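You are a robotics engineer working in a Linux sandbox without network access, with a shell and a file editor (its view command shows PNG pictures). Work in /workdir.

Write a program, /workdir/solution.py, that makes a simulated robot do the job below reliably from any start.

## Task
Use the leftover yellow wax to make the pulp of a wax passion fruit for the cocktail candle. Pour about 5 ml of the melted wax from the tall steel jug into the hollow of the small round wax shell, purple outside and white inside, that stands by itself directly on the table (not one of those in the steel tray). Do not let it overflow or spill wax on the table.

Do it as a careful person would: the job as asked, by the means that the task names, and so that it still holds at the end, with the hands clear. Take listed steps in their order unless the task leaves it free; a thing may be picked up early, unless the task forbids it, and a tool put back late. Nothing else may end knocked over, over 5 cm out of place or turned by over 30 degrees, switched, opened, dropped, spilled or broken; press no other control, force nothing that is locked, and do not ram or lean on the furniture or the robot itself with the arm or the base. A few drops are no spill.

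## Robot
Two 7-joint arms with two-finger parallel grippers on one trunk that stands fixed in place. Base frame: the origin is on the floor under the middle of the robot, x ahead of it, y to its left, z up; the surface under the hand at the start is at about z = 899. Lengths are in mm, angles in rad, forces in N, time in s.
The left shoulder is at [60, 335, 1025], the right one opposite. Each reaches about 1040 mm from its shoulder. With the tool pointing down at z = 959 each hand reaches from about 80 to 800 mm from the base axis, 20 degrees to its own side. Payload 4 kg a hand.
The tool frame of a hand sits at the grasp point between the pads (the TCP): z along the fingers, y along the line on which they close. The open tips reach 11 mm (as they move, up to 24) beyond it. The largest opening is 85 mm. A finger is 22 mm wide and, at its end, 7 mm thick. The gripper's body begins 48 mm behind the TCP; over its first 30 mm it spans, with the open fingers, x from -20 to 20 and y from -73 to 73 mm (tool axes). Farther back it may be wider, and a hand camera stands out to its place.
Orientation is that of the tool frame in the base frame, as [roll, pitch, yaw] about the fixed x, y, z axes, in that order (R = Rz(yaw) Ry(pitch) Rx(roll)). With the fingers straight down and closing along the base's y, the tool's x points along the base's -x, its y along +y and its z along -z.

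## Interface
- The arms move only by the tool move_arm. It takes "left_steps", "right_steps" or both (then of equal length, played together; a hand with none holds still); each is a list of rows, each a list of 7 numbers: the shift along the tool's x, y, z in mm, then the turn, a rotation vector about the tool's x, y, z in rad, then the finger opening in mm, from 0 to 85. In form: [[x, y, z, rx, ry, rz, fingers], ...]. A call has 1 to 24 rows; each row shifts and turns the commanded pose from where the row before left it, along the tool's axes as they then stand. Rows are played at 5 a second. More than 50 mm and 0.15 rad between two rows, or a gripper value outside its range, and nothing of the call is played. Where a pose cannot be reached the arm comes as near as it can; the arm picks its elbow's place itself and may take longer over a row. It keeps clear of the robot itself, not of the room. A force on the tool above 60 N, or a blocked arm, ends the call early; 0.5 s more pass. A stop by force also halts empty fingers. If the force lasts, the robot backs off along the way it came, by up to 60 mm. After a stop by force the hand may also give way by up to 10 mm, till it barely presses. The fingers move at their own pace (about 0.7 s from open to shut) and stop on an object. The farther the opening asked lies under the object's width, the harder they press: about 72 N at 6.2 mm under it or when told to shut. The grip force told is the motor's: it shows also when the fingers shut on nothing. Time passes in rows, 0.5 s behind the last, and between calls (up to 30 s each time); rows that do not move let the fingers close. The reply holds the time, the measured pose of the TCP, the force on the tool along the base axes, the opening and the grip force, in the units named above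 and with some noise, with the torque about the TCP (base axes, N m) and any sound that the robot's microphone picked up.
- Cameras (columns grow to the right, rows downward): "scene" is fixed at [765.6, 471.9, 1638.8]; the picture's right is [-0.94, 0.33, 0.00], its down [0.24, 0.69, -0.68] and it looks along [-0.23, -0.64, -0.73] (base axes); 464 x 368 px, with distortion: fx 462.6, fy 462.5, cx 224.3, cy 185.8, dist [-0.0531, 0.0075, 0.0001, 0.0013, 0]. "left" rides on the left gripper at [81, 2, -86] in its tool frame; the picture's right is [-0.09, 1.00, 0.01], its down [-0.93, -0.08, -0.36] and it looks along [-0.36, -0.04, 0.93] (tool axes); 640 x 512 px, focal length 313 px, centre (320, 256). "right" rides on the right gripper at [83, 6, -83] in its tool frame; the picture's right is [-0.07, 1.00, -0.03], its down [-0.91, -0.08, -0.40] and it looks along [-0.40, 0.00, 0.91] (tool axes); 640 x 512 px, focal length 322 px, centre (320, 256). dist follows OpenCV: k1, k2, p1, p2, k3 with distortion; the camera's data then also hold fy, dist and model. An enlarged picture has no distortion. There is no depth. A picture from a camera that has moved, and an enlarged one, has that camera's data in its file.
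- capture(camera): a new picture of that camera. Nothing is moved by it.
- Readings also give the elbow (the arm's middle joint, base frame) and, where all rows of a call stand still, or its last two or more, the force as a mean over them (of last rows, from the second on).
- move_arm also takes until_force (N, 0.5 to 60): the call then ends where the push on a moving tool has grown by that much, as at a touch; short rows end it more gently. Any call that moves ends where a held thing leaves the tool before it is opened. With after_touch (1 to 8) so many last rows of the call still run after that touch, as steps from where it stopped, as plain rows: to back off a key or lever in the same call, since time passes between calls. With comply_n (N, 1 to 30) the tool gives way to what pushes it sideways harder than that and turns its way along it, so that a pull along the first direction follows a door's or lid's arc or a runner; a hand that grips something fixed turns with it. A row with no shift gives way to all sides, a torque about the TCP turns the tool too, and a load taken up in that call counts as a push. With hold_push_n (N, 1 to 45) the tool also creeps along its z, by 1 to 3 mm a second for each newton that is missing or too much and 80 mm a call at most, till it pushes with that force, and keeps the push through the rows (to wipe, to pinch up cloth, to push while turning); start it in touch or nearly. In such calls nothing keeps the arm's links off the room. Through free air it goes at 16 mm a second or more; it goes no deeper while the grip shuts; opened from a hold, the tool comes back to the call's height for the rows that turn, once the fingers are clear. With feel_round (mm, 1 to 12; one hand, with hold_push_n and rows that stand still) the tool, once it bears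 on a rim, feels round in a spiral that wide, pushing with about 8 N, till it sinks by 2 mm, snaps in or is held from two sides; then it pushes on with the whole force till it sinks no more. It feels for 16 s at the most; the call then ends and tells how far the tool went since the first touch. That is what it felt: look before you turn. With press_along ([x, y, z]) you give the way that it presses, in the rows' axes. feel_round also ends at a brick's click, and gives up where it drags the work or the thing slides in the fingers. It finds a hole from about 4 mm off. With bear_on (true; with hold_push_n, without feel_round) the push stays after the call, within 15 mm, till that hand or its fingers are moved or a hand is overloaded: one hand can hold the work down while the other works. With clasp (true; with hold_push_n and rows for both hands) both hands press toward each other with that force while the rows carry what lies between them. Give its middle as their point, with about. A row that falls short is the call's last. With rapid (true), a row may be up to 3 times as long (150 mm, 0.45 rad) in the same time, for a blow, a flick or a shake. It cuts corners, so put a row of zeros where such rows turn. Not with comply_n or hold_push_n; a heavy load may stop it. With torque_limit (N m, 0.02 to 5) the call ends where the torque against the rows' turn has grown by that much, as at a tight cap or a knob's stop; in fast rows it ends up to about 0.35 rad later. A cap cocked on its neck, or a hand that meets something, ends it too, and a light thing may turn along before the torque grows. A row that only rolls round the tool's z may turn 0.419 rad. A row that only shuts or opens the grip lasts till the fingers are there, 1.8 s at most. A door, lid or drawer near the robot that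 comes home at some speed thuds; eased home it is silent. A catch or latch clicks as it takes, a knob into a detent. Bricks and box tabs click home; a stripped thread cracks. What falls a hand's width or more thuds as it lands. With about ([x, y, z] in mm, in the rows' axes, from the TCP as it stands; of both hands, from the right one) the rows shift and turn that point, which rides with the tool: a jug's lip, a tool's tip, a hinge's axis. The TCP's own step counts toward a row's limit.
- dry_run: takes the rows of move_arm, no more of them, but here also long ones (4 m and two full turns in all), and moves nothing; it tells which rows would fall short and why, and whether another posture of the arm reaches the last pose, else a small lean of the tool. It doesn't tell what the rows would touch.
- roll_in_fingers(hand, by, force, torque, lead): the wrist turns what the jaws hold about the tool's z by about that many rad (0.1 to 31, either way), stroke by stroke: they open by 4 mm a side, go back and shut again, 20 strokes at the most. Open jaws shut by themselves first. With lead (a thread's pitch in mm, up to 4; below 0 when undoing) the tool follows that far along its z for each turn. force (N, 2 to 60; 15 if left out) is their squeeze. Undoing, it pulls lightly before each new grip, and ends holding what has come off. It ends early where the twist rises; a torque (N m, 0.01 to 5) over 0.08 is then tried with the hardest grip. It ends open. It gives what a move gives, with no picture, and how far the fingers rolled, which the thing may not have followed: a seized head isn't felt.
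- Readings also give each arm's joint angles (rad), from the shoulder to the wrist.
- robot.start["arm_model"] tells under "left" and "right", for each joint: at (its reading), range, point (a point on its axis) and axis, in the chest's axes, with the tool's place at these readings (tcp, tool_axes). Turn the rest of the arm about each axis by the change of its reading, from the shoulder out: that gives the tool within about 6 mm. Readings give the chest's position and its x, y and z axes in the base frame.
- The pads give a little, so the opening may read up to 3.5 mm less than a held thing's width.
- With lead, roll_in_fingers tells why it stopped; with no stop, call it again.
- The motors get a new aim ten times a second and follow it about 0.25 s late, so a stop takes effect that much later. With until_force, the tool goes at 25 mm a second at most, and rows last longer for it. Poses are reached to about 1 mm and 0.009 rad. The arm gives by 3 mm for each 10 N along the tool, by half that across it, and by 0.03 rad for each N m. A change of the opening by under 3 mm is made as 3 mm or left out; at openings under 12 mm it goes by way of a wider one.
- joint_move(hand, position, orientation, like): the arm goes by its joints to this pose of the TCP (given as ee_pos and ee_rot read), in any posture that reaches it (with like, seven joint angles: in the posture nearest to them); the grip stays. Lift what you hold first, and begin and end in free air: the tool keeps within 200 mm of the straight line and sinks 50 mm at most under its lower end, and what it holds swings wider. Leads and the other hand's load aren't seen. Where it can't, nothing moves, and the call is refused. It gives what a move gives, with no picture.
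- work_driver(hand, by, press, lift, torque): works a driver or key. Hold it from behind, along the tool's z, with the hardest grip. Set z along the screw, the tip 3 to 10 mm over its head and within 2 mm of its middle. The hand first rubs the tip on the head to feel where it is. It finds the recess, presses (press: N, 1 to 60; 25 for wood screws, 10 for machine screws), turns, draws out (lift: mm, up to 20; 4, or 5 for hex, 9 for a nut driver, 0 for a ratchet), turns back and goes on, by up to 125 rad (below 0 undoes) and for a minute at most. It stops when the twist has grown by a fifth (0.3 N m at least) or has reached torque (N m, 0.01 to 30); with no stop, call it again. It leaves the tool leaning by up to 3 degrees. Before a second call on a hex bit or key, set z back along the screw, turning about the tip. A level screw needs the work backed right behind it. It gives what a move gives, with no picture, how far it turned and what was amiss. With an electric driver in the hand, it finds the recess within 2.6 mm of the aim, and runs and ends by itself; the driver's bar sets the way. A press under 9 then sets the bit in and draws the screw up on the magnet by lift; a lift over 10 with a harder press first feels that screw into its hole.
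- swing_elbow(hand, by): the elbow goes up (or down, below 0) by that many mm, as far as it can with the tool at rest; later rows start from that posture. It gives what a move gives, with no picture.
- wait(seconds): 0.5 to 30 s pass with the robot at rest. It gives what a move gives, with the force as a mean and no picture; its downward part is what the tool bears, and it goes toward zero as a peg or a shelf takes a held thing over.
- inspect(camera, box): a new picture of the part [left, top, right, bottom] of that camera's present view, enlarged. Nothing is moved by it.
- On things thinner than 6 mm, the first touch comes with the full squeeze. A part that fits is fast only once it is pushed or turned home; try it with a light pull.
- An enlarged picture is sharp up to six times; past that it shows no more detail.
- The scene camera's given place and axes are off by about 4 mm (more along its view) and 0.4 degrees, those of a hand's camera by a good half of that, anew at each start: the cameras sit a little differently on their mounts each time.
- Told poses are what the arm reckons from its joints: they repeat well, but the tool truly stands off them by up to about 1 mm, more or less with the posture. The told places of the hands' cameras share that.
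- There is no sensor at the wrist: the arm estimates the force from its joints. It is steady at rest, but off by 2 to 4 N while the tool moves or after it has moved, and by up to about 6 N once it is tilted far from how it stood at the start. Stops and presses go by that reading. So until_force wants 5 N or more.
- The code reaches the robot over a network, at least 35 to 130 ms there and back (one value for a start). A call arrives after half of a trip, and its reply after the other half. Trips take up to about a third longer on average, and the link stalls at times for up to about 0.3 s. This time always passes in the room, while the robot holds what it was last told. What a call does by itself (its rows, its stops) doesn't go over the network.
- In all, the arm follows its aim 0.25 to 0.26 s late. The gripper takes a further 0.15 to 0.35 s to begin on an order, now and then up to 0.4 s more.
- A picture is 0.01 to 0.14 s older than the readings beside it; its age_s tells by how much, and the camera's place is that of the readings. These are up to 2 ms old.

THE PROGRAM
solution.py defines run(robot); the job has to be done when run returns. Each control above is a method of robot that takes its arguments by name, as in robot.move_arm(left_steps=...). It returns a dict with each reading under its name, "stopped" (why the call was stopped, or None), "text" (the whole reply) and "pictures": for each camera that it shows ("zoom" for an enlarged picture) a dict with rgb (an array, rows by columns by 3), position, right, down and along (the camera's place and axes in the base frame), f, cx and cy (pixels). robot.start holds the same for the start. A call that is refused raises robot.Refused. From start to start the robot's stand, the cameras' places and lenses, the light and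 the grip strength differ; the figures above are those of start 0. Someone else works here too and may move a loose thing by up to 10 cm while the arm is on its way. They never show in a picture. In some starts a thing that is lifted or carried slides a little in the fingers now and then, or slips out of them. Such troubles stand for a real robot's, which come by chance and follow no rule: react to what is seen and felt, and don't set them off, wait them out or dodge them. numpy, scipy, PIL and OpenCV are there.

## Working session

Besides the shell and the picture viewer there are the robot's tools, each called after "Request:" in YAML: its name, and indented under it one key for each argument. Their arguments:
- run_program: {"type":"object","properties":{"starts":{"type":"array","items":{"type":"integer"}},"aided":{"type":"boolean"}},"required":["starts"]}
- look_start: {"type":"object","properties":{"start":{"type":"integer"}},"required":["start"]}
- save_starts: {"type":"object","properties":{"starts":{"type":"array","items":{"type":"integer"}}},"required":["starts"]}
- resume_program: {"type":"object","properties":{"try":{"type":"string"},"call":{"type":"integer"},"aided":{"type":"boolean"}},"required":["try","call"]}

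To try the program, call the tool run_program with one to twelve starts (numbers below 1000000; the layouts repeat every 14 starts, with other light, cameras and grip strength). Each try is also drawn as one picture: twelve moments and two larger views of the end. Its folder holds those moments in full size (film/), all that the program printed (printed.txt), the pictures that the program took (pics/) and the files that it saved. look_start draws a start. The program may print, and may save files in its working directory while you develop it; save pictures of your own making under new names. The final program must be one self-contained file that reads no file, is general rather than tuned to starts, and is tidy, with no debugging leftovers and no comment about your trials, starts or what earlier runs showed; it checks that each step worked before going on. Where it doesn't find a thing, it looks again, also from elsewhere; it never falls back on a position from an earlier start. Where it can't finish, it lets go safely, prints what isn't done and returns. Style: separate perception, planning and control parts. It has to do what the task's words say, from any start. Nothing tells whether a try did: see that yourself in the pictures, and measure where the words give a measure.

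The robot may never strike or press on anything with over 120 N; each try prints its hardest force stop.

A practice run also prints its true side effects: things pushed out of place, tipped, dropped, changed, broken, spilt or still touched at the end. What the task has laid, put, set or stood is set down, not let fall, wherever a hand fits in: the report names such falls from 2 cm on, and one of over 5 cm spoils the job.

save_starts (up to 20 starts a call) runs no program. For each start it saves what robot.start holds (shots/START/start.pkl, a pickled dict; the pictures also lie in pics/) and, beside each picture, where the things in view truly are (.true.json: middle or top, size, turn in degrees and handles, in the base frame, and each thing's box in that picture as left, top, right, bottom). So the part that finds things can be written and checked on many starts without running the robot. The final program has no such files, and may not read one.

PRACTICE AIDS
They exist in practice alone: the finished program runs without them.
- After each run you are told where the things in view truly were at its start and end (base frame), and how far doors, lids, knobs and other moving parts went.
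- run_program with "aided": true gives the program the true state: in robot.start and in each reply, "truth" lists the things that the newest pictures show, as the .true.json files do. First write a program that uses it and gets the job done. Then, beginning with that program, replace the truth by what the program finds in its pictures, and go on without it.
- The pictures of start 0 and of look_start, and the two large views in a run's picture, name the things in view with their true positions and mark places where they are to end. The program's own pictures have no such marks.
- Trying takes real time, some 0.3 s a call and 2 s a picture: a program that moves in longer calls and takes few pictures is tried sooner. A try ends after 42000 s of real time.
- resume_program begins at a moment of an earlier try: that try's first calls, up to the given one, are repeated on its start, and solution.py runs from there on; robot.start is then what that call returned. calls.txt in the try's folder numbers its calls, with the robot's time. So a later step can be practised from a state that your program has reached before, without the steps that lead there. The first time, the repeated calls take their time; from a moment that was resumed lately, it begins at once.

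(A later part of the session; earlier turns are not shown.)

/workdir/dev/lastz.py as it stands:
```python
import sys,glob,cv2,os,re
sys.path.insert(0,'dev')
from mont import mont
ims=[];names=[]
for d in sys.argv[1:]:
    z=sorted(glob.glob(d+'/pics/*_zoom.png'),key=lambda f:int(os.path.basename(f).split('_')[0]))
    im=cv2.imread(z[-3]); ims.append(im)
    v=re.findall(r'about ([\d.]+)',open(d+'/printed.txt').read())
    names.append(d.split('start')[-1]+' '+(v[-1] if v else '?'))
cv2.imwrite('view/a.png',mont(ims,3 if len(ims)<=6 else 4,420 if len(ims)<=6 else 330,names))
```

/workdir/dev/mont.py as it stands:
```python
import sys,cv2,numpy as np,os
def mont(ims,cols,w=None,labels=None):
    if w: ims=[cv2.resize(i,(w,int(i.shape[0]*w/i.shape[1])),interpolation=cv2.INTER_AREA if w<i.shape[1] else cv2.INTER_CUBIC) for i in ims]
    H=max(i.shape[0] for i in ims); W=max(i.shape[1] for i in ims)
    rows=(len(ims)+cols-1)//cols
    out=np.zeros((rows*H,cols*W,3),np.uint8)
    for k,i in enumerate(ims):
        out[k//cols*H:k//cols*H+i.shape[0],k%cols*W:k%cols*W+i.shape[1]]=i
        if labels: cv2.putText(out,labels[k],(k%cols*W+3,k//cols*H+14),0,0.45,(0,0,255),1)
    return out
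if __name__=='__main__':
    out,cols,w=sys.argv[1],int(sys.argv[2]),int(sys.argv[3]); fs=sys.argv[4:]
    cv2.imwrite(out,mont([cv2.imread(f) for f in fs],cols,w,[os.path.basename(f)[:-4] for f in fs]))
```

Request:
run_program:
  starts: [226,227,228,229,230,231,232,233,234,235,236,237]

```text
start 226: the program ran to its end; ended at 200 s after 113 calls; force stops 0; side effects: none; picture: runs/042_start226/film.png
truly, at the start (base frame, mm): steel pouring jug middle [708.0, -60.0, 969.0], turned 22.0 degrees; wax fruit shell middle [808.0, 38.0, 902.0], turned -106.0 degrees; waxy teaspoon middle [593.0, -209.0, 899.0], turned -13.0 degrees; kitchen scale tare button middle [469.0, 513.0, 911.0], slid to -0.0 (shut 0.0, open 2.0); kitchen scale middle [570.0, 499.0, 901.0], turned -131.0 degrees
truly, at the end (base frame, mm): steel pouring jug middle [707.0, -59.0, 969.0], turned 23.0 degrees; wax fruit shell middle [808.0, 38.0, 902.0], turned -106.0 degrees; waxy teaspoon middle [593.0, -209.0, 899.0], turned -13.0 degrees; cardboard wick holder middle [857.0, 257.0, 1058.0], turned -137.0 degrees; cocktail glass candle middle [854.0, 258.0, 994.0], turned -137.0 degrees; kitchen scale middle [570.0, 499.0, 901.0], turned -131.0 degrees; kitchen scale tare button middle [469.0, 513.0, 911.0], slid to -0.0 (shut 0.0, open 2.0)
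truly, parts that move: kitchen scale tare button slides from 0 (shut) to 2 (open) mm: -0 at the start, -0 to -0 on the way, -0 at the end; garland stem turns from 0 (shut) to 70 (open) degrees: 0 at the start, 0 to 0 on the way, 0 at the end; garland stem turns from 0 (shut) to 70 (open) degrees: -0 at the start, -0 to -0 on the way, -0 at the end; garland stem turns from 0 (shut) to 70 (open) degrees: -0 at the start, -0 to -0 on the way, -0 at the end; garland stem turns from 0 (shut) to 70 (open) degrees: 0.6 at the start, 0.6 to 0.6 on the way, 0.6 at the end; garland stem turns from 0 (shut) to 70 (open) degrees: 0 at the start, 0 to 0 on the way, 0 at the end; garland stem turns from 0 (shut) to 70 (open) degrees: -0 at the start, -0 to -0 on the way, -0 at the end; garland stem turns from 0 (shut) to 70 (open) degrees: 0.3 at the start, 0.3 to 0.3 on the way, 0.3 at the end
Poured about 4.9 ml of wax into the shell and put the jug back.

start 227: the program ran to its end; ended at 206 s after 121 calls; force stops 0; side effects: none; picture: runs/042_start227/film.png
truly, at the start (base frame, mm): steel pouring jug middle [650.0, 13.0, 971.0], turned 20.0 degrees; wax fruit shell middle [760.0, 100.0, 904.0], turned -97.0 degrees; waxy teaspoon middle [583.0, -131.0, 901.0], turned -37.0 degrees
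truly, at the end (base frame, mm): steel pouring jug middle [650.0, 14.0, 971.0], turned 21.0 degrees; wax fruit shell middle [760.0, 100.0, 905.0], turned -97.0 degrees; cardboard wick holder middle [789.0, 207.0, 1060.0], turned -123.0 degrees; cocktail glass candle middle [787.0, 208.0, 997.0], turned -123.0 degrees; waxy teaspoon middle [583.0, -131.0, 901.0], turned -37.0 degrees; kitchen scale tare button middle [446.0, 496.0, 913.0], slid to -0.0 (shut 0.0, open 2.0)
truly, parts that move: kitchen scale tare button slides from 0 (shut) to 2 (open) mm: -0 at the start, -0 to -0 on the way, -0 at the end; garland stem turns from 0 (shut) to 70 (open) degrees: 0 at the start, 0 to 0 on the way, 0 at the end; garland stem turns from 0 (shut) to 70 (open) degrees: 0.2 at the start, 0.2 to 0.2 on the way, 0.2 at the end; garland stem turns from 0 (shut) to 70 (open) degrees: 0 at the start, 0 to 0 on the way, 0 at the end; garland stem turns from 0 (shut) to 70 (open) degrees: 0 at the start, 0 to 0 on the way, 0 at the end; garland stem turns from 0 (shut) to 70 (open) degrees: 0.5 at the start, 0.5 to 0.5 on the way, 0.5 at the end; garland stem turns from 0 (shut) to 70 (open) degrees: 0.6 at the start, 0.6 to 0.6 on the way, 0.6 at the end; garland stem turns from 0 (shut) to 70 (open) degrees: 0 at the start, 0 to 0 on the way, 0 at the end
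Poured about 5.0 ml of wax into the shell and put the jug back.

start 228: the program ran to its end; ended at 211 s after 122 calls; force stops 0; side effects: none; picture: runs/042_start228/film.png
truly, at the start (base frame, mm): steel pouring jug middle [666.0, -97.0, 985.0], turned 29.0 degrees; wax fruit shell middle [783.0, -7.0, 918.0], turned -94.0 degrees; waxy teaspoon middle [513.0, -222.0, 913.0], turned 16.0 degrees; kitchen scale tare button middle [623.0, 364.0, 926.0], slid to -0.0 (shut 0.0, open 2.0); cardboard wick holder middle [797.0, 134.0, 1073.0], turned -112.0 degrees; cocktail glass candle middle [794.0, 134.0, 1010.0], turned -112.0 degrees; kitchen scale middle [650.0, 463.0, 916.0], turned -48.0 degrees; trivet middle [570.0, -544.0, 916.0], turned -54.0 degrees
truly, at the end (base frame, mm): steel pouring jug middle [666.0, -97.0, 985.0], turned 29.0 degrees; wax fruit shell middle [783.0, -7.0, 918.0], turned -94.0 degrees; cardboard wick holder middle [797.0, 134.0, 1073.0], turned -112.0 degrees; kitchen scale tare button middle [623.0, 364.0, 926.0], slid to -0.0 (shut 0.0, open 2.0); cocktail glass candle middle [794.0, 134.0, 1010.0], turned -112.0 degrees; waxy teaspoon middle [513.0, -222.0, 913.0], turned 16.0 degrees; kitchen scale middle [650.0, 463.0, 916.0], turned -48.0 degrees
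truly, parts that move: kitchen scale tare button slides from 0 (shut) to 2 (open) mm: -0 at the start, -0 to -0 on the way, -0 at the end; garland stem turns from 0 (shut) to 70 (open) degrees: -0 at the start, -0 to -0 on the way, -0 at the end; garland stem turns from 0 (shut) to 70 (open) degrees: 0.1 at the start, 0.1 to 0.1 on the way, 0.1 at the end; garland stem turns from 0 (shut) to 70 (open) degrees: 0 at the start, 0 to 0 on the way, 0 at the end; garland stem turns from 0 (shut) to 70 (open) degrees: -0 at the start, -0 to -0 on the way, -0 at the end; garland stem turns from 0 (shut) to 70 (open) degrees: 0.6 at the start, 0.6 to 0.6 on the way, 0.6 at the end; garland stem turns from 0 (shut) to 70 (open) degrees: 0.4 at the start, 0.4 to 0.4 on the way, 0.4 at the end; garland stem turns from 0 (shut) to 70 (open) degrees: 0 at the start, 0 to 0 on the way, 0 at the end
Poured about 5.3 ml of wax into the shell and put the jug back.

start 229: the program ran to its end; ended at 203 s after 116 calls; force stops 0; side effects: none; picture: runs/042_start229/film.png
truly, at the start (base frame, mm): steel pouring jug middle [741.0, -45.0, 973.0], turned 38.0 degrees; wax fruit shell middle [833.0, 37.0, 906.0], turned -75.0 degrees; waxy teaspoon middle [683.0, -198.0, 902.0], turned 28.0 degrees
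truly, at the end (base frame, mm): steel pouring jug middle [740.0, -46.0, 973.0], turned 39.0 degrees; wax fruit shell middle [833.0, 37.0, 906.0], turned -75.0 degrees; kitchen scale tare button middle [550.0, 430.0, 915.0], slid to -0.0 (shut 0.0, open 2.0); waxy teaspoon middle [683.0, -198.0, 902.0], turned 28.0 degrees; kitchen scale middle [631.0, 492.0, 905.0], turned -85.0 degrees; cardboard wick holder middle [925.0, 173.0, 1062.0], turned -51.0 degrees
truly, parts that move: kitchen scale tare button slides from 0 (shut) to 2 (open) mm: -0 at the start, -0 to -0 on the way, -0 at the end; garland stem turns from 0 (shut) to 70 (open) degrees: 0 at the start, 0 to 0 on the way, 0 at the end; garland stem turns from 0 (shut) to 70 (open) degrees: 0 at the start, 0 to 0 on the way, 0 at the end; garland stem turns from 0 (shut) to 70 (open) degrees: 0.1 at the start, 0.1 to 0.1 on the way, 0.1 at the end; garland stem turns from 0 (shut) to 70 (open) degrees: -0 at the start, -0 to -0 on the way, -0 at the end; garland stem turns from 0 (shut) to 70 (open) degrees: 0.4 at the start, 0.4 to 0.4 on the way, 0.4 at the end; garland stem turns from 0 (shut) to 70 (open) degrees: 0.6 at the start, 0.6 to 0.6 on the way, 0.6 at the end; garland stem turns from 0 (shut) to 70 (open) degrees: 0 at the start, 0 to 0 on the way, 0 at the end
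Poured about 5.2 ml of wax into the shell and put the jug back.

start 230: the program ran to its end; ended at 215 s after 123 calls; force stops 0; side effects: none; picture: runs/042_start230/film.png
truly, at the start (base frame, mm): steel pouring jug middle [725.0, -168.0, 968.0], turned 38.0 degrees; wax fruit shell middle [818.0, -89.0, 901.0], turned -78.0 degrees; waxy teaspoon middle [574.0, -309.0, 897.0], turned -53.0 degrees; kitchen scale tare button middle [599.0, 364.0, 910.0], slid to -0.0 (shut 0.0, open 2.0); kitchen scale middle [690.0, 411.0, 899.0], turned -95.0 degrees; cardboard wick holder middle [874.0, 31.0, 1057.0], turned -48.0 degrees
truly, at the end (base frame, mm): steel pouring jug middle [725.0, -168.0, 968.0], turned 38.0 degrees; wax fruit shell middle [818.0, -89.0, 901.0], turned -78.0 degrees; kitchen scale tare button middle [599.0, 364.0, 910.0], slid to -0.0 (shut 0.0, open 2.0); waxy teaspoon middle [574.0, -309.0, 897.0], turned -53.0 degrees; kitchen scale middle [690.0, 411.0, 899.0], turned -95.0 degrees; cardboard wick holder middle [874.0, 31.0, 1057.0], turned -48.0 degrees; cocktail glass candle middle [873.0, 29.0, 993.0], turned -48.0 degrees
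truly, parts that move: kitchen scale tare button slides from 0 (shut) to 2 (open) mm: -0 at the start, -0 to -0 on the way, -0 at the end; garland stem turns from 0 (shut) to 70 (open) degrees: 0 at the start, 0 to 0 on the way, 0 at the end; garland stem turns from 0 (shut) to 70 (open) degrees: 0.1 at the start, 0.1 to 0.1 on the way, 0.1 at the end; garland stem turns from 0 (shut) to 70 (open) degrees: 0 at the start, 0 to 0 on the way, 0 at the end; garland stem turns from 0 (shut) to 70 (open) degrees: 0 at the start, 0 to 0 on the way, 0 at the end; garland stem turns from 0 (shut) to 70 (open) degrees: 0.4 at the start, 0.4 to 0.4 on the way, 0.4 at the end; garland stem turns from 0 (shut) to 70 (open) degrees: 0.6 at the start, 0.6 to 0.6 on the way, 0.6 at the end; garland stem turns from 0 (shut) to 70 (open) degrees: 0 at the start, 0 to 0 on the way, 0 at the end
Poured about 5.3 ml of wax into the shell and put the jug back.

start 231: the program ran to its end; ended at 245 s after 146 calls; force stops 0; side effects: none; picture: runs/042_start231/film.png
truly, at the start (base frame, mm): steel pouring jug middle [675.0, -77.0, 975.0], turned 19.0 degrees; wax fruit shell middle [769.0, -6.0, 908.0], turned -95.0 degrees; kitchen scale tare button middle [514.0, 412.0, 917.0], slid to -0.0 (shut 0.0, open 2.0); waxy teaspoon middle [632.0, -291.0, 905.0], turned -36.0 degrees; kitchen scale middle [606.0, 457.0, 907.0], turned -97.0 degrees; cardboard wick holder middle [813.0, 104.0, 1064.0], turned -135.0 degrees; cocktail glass candle middle [811.0, 105.0, 1001.0], turned -135.0 degrees
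truly, at the end (base frame, mm): steel pouring jug middle [674.0, -76.0, 975.0], turned 19.0 degrees; wax fruit shell middle [769.0, -6.0, 908.0], turned -95.0 degrees; cardboard wick holder middle [813.0, 104.0, 1064.0], turned -135.0 degrees; kitchen scale tare button middle [514.0, 412.0, 917.0], slid to -0.0 (shut 0.0, open 2.0); cocktail glass candle middle [811.0, 105.0, 1001.0], turned -135.0 degrees; kitchen scale middle [606.0, 457.0, 907.0], turned -97.0 degrees; waxy teaspoon middle [632.0, -291.0, 905.0], turned -36.0 degrees
truly, parts that move: kitchen scale tare button slides from 0 (shut) to 2 (open) mm: -0 at the start, -0 to -0 on the way, -0 at the end; garland stem turns from 0 (shut) to 70 (open) degrees: 0 at the start, 0 to 0 on the way, 0 at the end; garland stem turns from 0 (shut) to 70 (open) degrees: 0.1 at the start, 0.1 to 0.1 on the way, 0.1 at the end; garland stem turns from 0 (shut) to 70 (open) degrees: 0 at the start, 0 to 0 on the way, 0 at the end; garland stem turns from 0 (shut) to 70 (open) degrees: 0 at the start, 0 to 0 on the way, 0 at the end; garland stem turns from 0 (shut) to 70 (open) degrees: 0.5 at the start, 0.5 to 0.5 on the way, 0.5 at the end; garland stem turns from 0 (shut) to 70 (open) degrees: 0.6 at the start, 0.6 to 0.6 on the way, 0.6 at the end; garland stem turns from 0 (shut) to 70 (open) degrees: 0 at the start, 0 to 0 on the way, 0 at the end
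Poured about 4.9 ml of wax into the shell and put the jug back.

start 232: the program ran to its end; ended at 209 s after 122 calls; force stops 0; side effects: none; picture: runs/042_start232/film.png
truly, at the start (base frame, mm): steel pouring jug middle [697.0, -23.0, 984.0], turned 36.0 degrees; wax fruit shell middle [783.0, 78.0, 917.0], turned -106.0 degrees; waxy teaspoon middle [557.0, -214.0, 913.0], turned 1.0 degrees; trivet middle [641.0, -513.0, 916.0], turned -113.0 degrees
truly, at the end (base frame, mm): steel pouring jug middle [697.0, -23.0, 984.0], turned 37.0 degrees; wax fruit shell middle [783.0, 78.0, 917.0], turned -106.0 degrees; cardboard wick holder middle [806.0, 215.0, 1073.0], turned -89.0 degrees; cocktail glass candle middle [804.0, 214.0, 1009.0], turned -89.0 degrees; waxy teaspoon middle [557.0, -214.0, 913.0], turned 1.0 degrees
truly, parts that move: garland stem turns from 0 (shut) to 70 (open) degrees: 0 at the start, 0 to 0 on the way, 0 at the end; garland stem turns from 0 (shut) to 70 (open) degrees: 0.1 at the start, 0.1 to 0.1 on the way, 0.1 at the end; garland stem turns from 0 (shut) to 70 (open) degrees: 0 at the start, 0 to 0 on the way, 0 at the end; garland stem turns from 0 (shut) to 70 (open) degrees: 0 at the start, 0 to 0 on the way, 0 at the end; garland stem turns from 0 (shut) to 70 (open) degrees: 0.6 at the start, 0.6 to 0.6 on the way, 0.6 at the end; garland stem turns from 0 (shut) to 70 (open) degrees: 0.4 at the start, 0.4 to 0.4 on the way, 0.4 at the end; garland stem turns from 0 (shut) to 70 (open) degrees: 0 at the start, 0 to 0 on the way, 0 at the end; garland stem turns from 0 (shut) to 70 (open) degrees: -0.4 at the start, -0.4 to -0.4 on the way, -0.4 at the end
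Poured about 4.8 ml of wax into the shell and put the jug back.

start 233: the program ran to its end; ended at 258 s after 155 calls; force stops 0; side effects: none; picture: runs/042_start233/film.png
truly, at the start (base frame, mm): steel pouring jug middle [689.0, -66.0, 976.0], turned 25.0 degrees; wax fruit shell middle [778.0, 11.0, 909.0], turned -108.0 degrees; waxy teaspoon middle [620.0, -216.0, 906.0], turned -5.0 degrees; kitchen scale tare button middle [499.0, 444.0, 918.0], slid to -0.0 (shut 0.0, open 2.0)
truly, at the end (base frame, mm): steel pouring jug middle [689.0, -67.0, 976.0], turned 25.0 degrees; wax fruit shell middle [778.0, 11.0, 909.0], turned -108.0 degrees; waxy teaspoon middle [620.0, -216.0, 906.0], turned -5.0 degrees; cardboard wick holder middle [867.0, 145.0, 1065.0], turned -63.0 degrees; cocktail glass candle middle [866.0, 143.0, 1001.0], turned -63.0 degrees; kitchen scale middle [580.0, 506.0, 908.0], turned -85.0 degrees
truly, parts that move: kitchen scale tare button slides from 0 (shut) to 2 (open) mm: -0 at the start, -0 to -0 on the way, -0 at the end; garland stem turns from 0 (shut) to 70 (open) degrees: 0 at the start, 0 to 0 on the way, 0 at the end; garland stem turns from 0 (shut) to 70 (open) degrees: 0.2 at the start, 0.2 to 0.2 on the way, 0.2 at the end; garland stem turns from 0 (shut) to 70 (open) degrees: 0 at the start, 0 to 0 on the way, 0 at the end; garland stem turns from 0 (shut) to 70 (open) degrees: 0 at the start, 0 to 0 on the way, 0 at the end; garland stem turns from 0 (shut) to 70 (open) degrees: 0.5 at the start, 0.5 to 0.5 on the way, 0.5 at the end; garland stem turns from 0 (shut) to 70 (open) degrees: 0.6 at the start, 0.6 to 0.6 on the way, 0.6 at the end; garland stem turns from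 0 (shut) to 70 (open) degrees: 0 at the start, 0 to 0 on the way, 0 at the end
Poured about 5.4 ml of wax into the shell and put the jug back.

start 234: the program ran to its end; ended at 231 s after 126 calls; force stops 0; side effects: none; picture: runs/042_start234/film.png
truly, at the start (base frame, mm): steel pouring jug middle [656.0, -61.0, 969.0], turned 47.0 degrees; wax fruit shell middle [787.0, 25.0, 902.0], turned -86.0 degrees; waxy teaspoon middle [537.0, -263.0, 898.0], turned -42.0 degrees; trivet middle [520.0, -521.0, 900.0], turned -62.0 degrees
truly, at the end (base frame, mm): steel pouring jug middle [655.0, -60.0, 969.0], turned 47.0 degrees; wax fruit shell middle [787.0, 25.0, 902.0], turned -86.0 degrees; cardboard wick holder middle [833.0, 154.0, 1058.0], turned -148.0 degrees; waxy teaspoon middle [537.0, -263.0, 898.0], turned -42.0 degrees; cocktail glass candle middle [832.0, 155.0, 994.0], turned -148.0 degrees; kitchen scale middle [574.0, 552.0, 901.0], turned -110.0 degrees
truly, parts that move: kitchen scale tare button slides from 0 (shut) to 2 (open) mm: -0 at the start, -0 to -0 on the way, -0 at the end; garland stem turns from 0 (shut) to 70 (open) degrees: 0 at the start, 0 to 0 on the way, 0 at the end; garland stem turns from 0 (shut) to 70 (open) degrees: 0.2 at the start, 0.2 to 0.2 on the way, 0.2 at the end; garland stem turns from 0 (shut) to 70 (open) degrees: 0 at the start, 0 to 0 on the way, 0 at the end; garland stem turns from 0 (shut) to 70 (open) degrees: 0 at the start, 0 to 0 on the way, 0 at the end; garland stem turns from 0 (shut) to 70 (open) degrees: 0.5 at the start, 0.5 to 0.5 on the way, 0.5 at the end; garland stem turns from 0 (shut) to 70 (open) degrees: 0.6 at the start, 0.6 to 0.6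 on the way, 0.6 at the end; garland stem turns from 0 (shut) to 70 (open) degrees: 0 at the start, 0 to 0 on the way, 0 at the end
Poured about 5.0 ml of wax into the shell and put the jug back.

start 235: the program ran to its end; ended at 217 s after 126 calls; force stops 0; side effects: none; picture: runs/042_start235/film.png
truly, at the start (base frame, mm): steel pouring jug middle [668.0, -31.0, 981.0], turned 41.0 degrees; wax fruit shell middle [755.0, 77.0, 914.0], turned -111.0 degrees; waxy teaspoon middle [563.0, -247.0, 911.0], turned 28.0 degrees
truly, at the end (base frame, mm): steel pouring jug middle [669.0, -32.0, 981.0], turned 40.0 degrees; wax fruit shell middle [755.0, 77.0, 914.0], turned -111.0 degrees; cardboard wick holder middle [844.0, 213.0, 1070.0], turned -66.0 degrees; cocktail glass candle middle [842.0, 211.0, 1006.0], turned -66.0 degrees; waxy teaspoon middle [563.0, -247.0, 911.0], turned 28.0 degrees
truly, parts that move: garland stem turns from 0 (shut) to 70 (open) degrees: -0 at the start, -0 to -0 on the way, -0 at the end; garland stem turns from 0 (shut) to 70 (open) degrees: 0 at the start, 0 to 0 on the way, 0 at the end; garland stem turns from 0 (shut) to 70 (open) degrees: 0 at the start, 0 to 0 on the way, 0 at the end; garland stem turns from 0 (shut) to 70 (open) degrees: -0 at the start, -0 to -0 on the way, -0 at the end; garland stem turns from 0 (shut) to 70 (open) degrees: 0.6 at the start, 0.6 to 0.6 on the way, 0.6 at the end; garland stem turns from 0 (shut) to 70 (open) degrees: 0.3 at the start, 0.3 to 0.3 on the way, 0.3 at the end; garland stem turns from 0 (shut) to 70 (open) degrees: 0 at the start, 0 to 0 on the way, 0 at the end; garland stem turns from 0 (shut) to 70 (open) degrees: -0.4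 at the start, -0.4 to -0.4 on the way, -0.4 at the end
Poured about 4.8 ml of wax into the shell and put the jug back.

start 236: the program ran to its end; ended at 232 s after 136 calls; force stops 0; side effects: none; picture: runs/042_start236/film.png
truly, at the start (base frame, mm): steel pouring jug middle [663.0, -78.0, 982.0], turned 37.0 degrees; wax fruit shell middle [768.0, 12.0, 915.0], turned -98.0 degrees; waxy teaspoon middle [620.0, -175.0, 912.0], turned 2.0 degrees; trivet middle [594.0, -538.0, 913.0], turned -78.0 degrees
truly, at the end (base frame, mm): steel pouring jug middle [664.0, -77.0, 982.0], turned 38.0 degrees; wax fruit shell middle [768.0, 12.0, 915.0], turned -98.0 degrees; waxy teaspoon middle [620.0, -175.0, 912.0], turned 2.0 degrees; kitchen scale tare button middle [537.0, 476.0, 923.0], slid to -0.0 (shut 0.0, open 2.0); cardboard wick holder middle [862.0, 129.0, 1071.0], turned -86.0 degrees; cocktail glass candle middle [860.0, 128.0, 1007.0], turned -86.0 degrees; kitchen scale middle [637.0, 495.0, 913.0], turned -112.0 degrees
truly, parts that move: kitchen scale tare button slides from 0 (shut) to 2 (open) mm: -0 at the start, -0 to -0 on the way, -0 at the end; garland stem turns from 0 (shut) to 70 (open) degrees: -0 at the start, -0 to -0 on the way, -0 at the end; garland stem turns from 0 (shut) to 70 (open) degrees: 0 at the start, 0 to 0 on the way, 0 at the end; garland stem turns from 0 (shut) to 70 (open) degrees: 0 at the start, 0 to 0 on the way, 0 at the end; garland stem turns from 0 (shut) to 70 (open) degrees: -0 at the start, -0 to -0 on the way, -0 at the end; garland stem turns from 0 (shut) to 70 (open) degrees: 0.3 at the start, 0.3 to 0.3 on the way, 0.3 at the end; garland stem turns from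 0 (shut) to 70 (open) degrees: 0.6 at the start, 0.6 to 0.6 on the way, 0.6 at the end; garland stem turns from 0 (shut) to 70 (open) degrees: 0 at the start, 0 to 0 on the way, 0 at the end
Poured about 5.0 ml of wax into the shell and put the jug back.

start 237: the program ran to its end; ended at 420 s after 244 calls; force stops 0; side effects: none; picture: runs/042_start237/film.png
truly, at the start (base frame, mm): steel pouring jug middle [671.0, -44.0, 968.0], turned 56.0 degrees; wax fruit shell middle [754.0, 32.0, 901.0], turned -77.0 degrees; waxy teaspoon middle [552.0, -171.0, 897.0], turned 32.0 degrees; cardboard wick holder middle [841.0, 206.0, 1057.0], turned -141.0 degrees; cocktail glass candle middle [839.0, 207.0, 993.0], turned -141.0 degrees
truly, at the end (base frame, mm): steel pouring jug middle [670.0, -45.0, 968.0], turned 56.0 degrees; wax fruit shell middle [754.0, 32.0, 901.0], turned -77.0 degrees; waxy teaspoon middle [552.0, -171.0, 897.0], turned 32.0 degrees; cardboard wick holder middle [841.0, 206.0, 1057.0], turned -141.0 degrees; cocktail glass candle middle [839.0, 207.0, 993.0], turned -141.0 degrees; kitchen scale middle [565.0, 552.0, 899.0], turned -140.0 degrees
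truly, parts that move: garland stem turns from 0 (shut) to 70 (open) degrees: 0 at the start, 0 to 0 on the way, 0 at the end; garland stem turns from 0 (shut) to 70 (open) degrees: 0.1 at the start, 0.1 to 0.1 on the way, 0.1 at the end; garland stem turns from 0 (shut) to 70 (open) degrees: 0 at the start, 0 to 0 on the way, 0 at the end; garland stem turns from 0 (shut) to 70 (open) degrees: -0 at the start, -0 to -0 on the way, -0 at the end; garland stem turns from 0 (shut) to 70 (open) degrees: 0.4 at the start, 0.4 to 0.4 on the way, 0.4 at the end; garland stem turns from 0 (shut) to 70 (open) degrees: 0.6 at the start, 0.6 to 0.6 on the way, 0.6 at the end; garland stem turns from 0 (shut) to 70 (open) degrees: 0 at the start, 0 to 0 on the way, 0 at the end; garland stem turns from 0 (shut) to 70 (open) degrees: -0.4 at the start, -0.4 to -0.4 on the way, -0.4 at the end
Beginning again: the jug has slid too far in the fingers.
Beginning again: the jug has slid too far in the fingers.
Poured about 4.7 ml of wax into the shell and put the jug back.
```

```bash
cd /workdir && cmp solution.py runs/042_start237/solution.py && cmp solution.py runs/039_start212/solution.py && echo "same file as was run"; grep -nE "truth|open\(|pickle|imwrite|dbg|np\.load|np\.save" solution.py; grep -c "Beginning again" runs/0{39,40,41,42}_*/printed.txt | grep -v ":0"; cat runs/0{39,40,41,42}_*/printed.txt | grep -o "about [0-9.]* ml" | sort | uniq -c; python3 dev/lastz.py runs/041_* && cp view/a.png view/last_041.png; python3 dev/lastz.py runs/042_* && cp view/a.png view/last_042.png; python3 dev/mont.py view/end_042.png 4 330 runs/042_*/film/11_*.png
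```

```text
same file as was run
runs/039_start215/printed.txt:1
runs/041_start19/printed.txt:1
runs/041_start200/printed.txt:1
runs/042_start237/printed.txt:2
      3 about 4.7 ml
      6 about 4.8 ml
      8 about 4.9 ml
      6 about 5.0 ml
      1 about 5.1 ml
      5 about 5.2 ml
      2 about 5.3 ml
      1 about 5.4 ml
```

View /workdir/view/last_042.png

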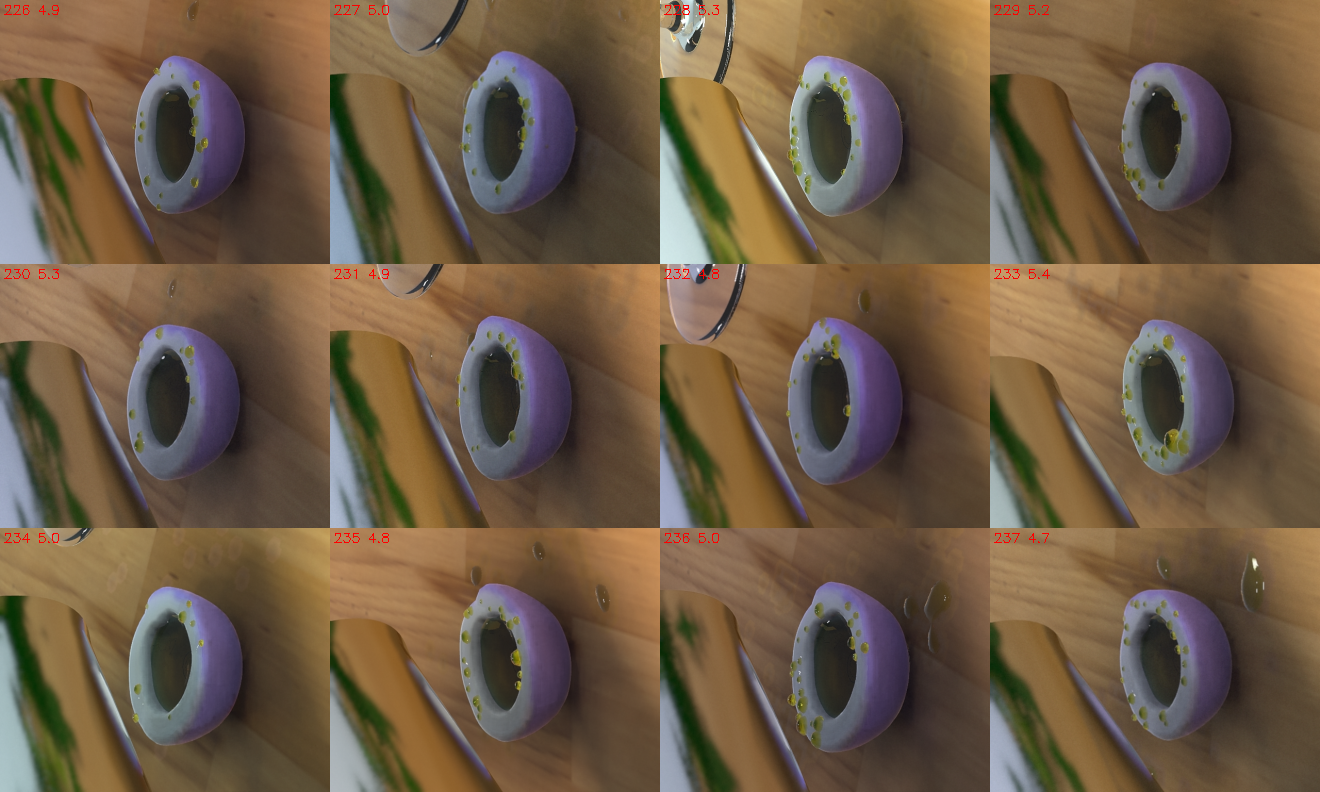

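View /workdir/view/end_042.png

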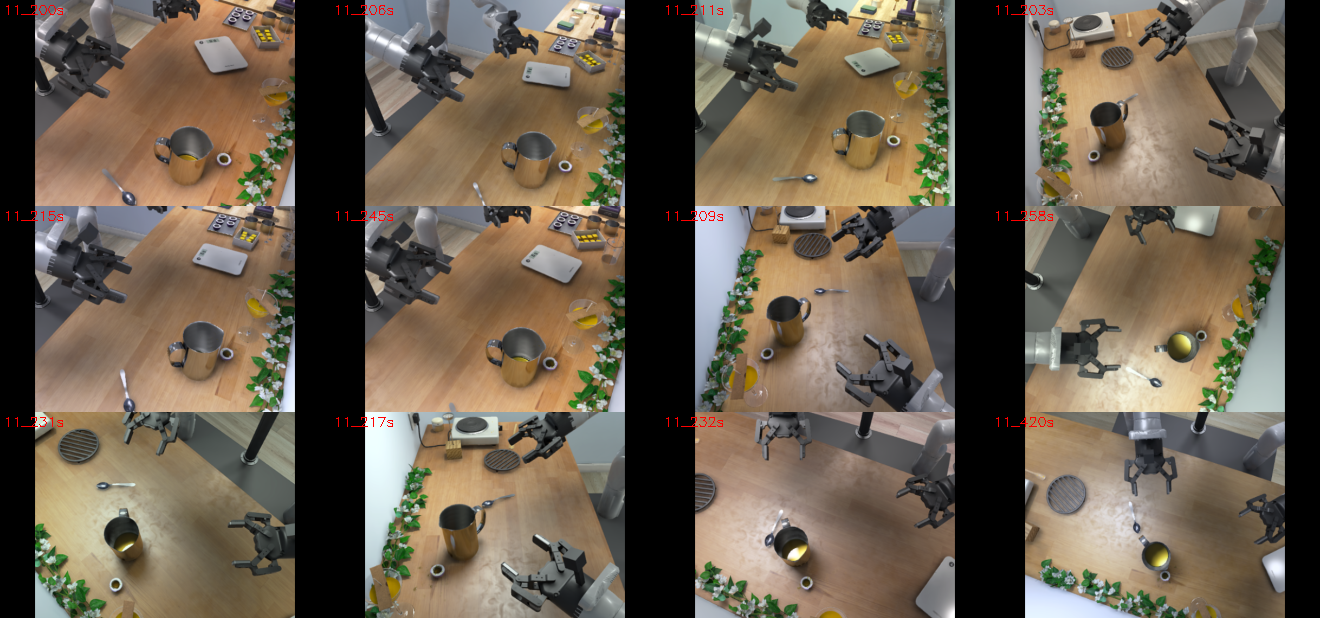

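View /workdir/view/last_041.png

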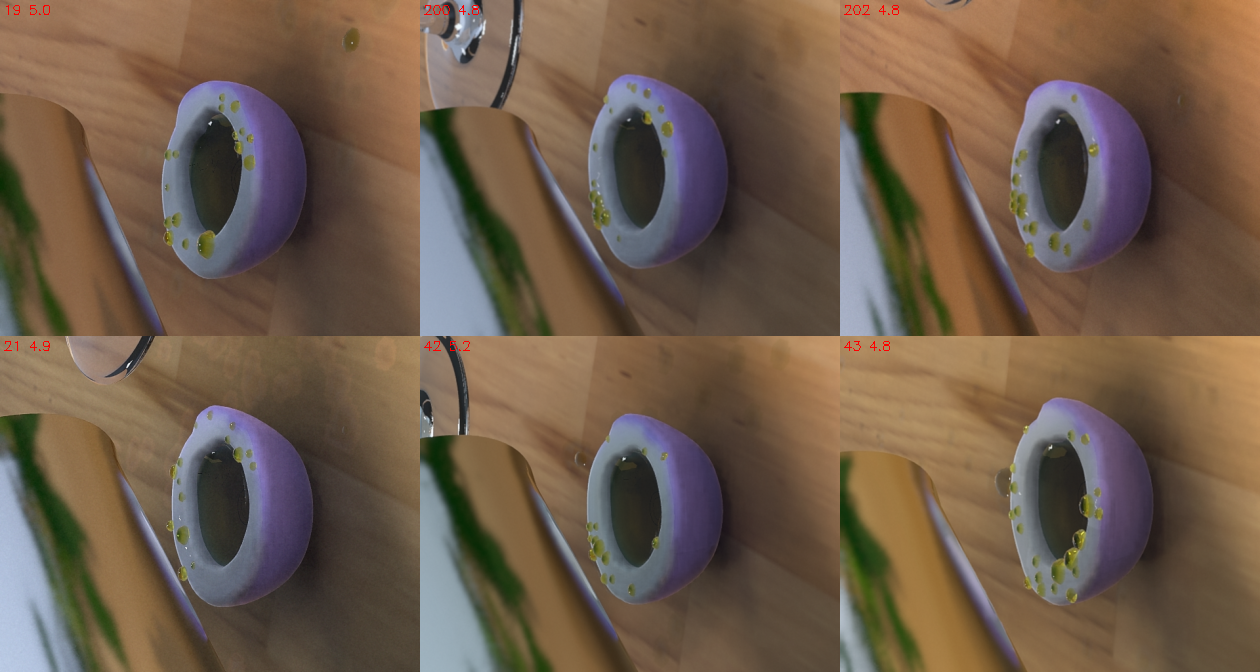

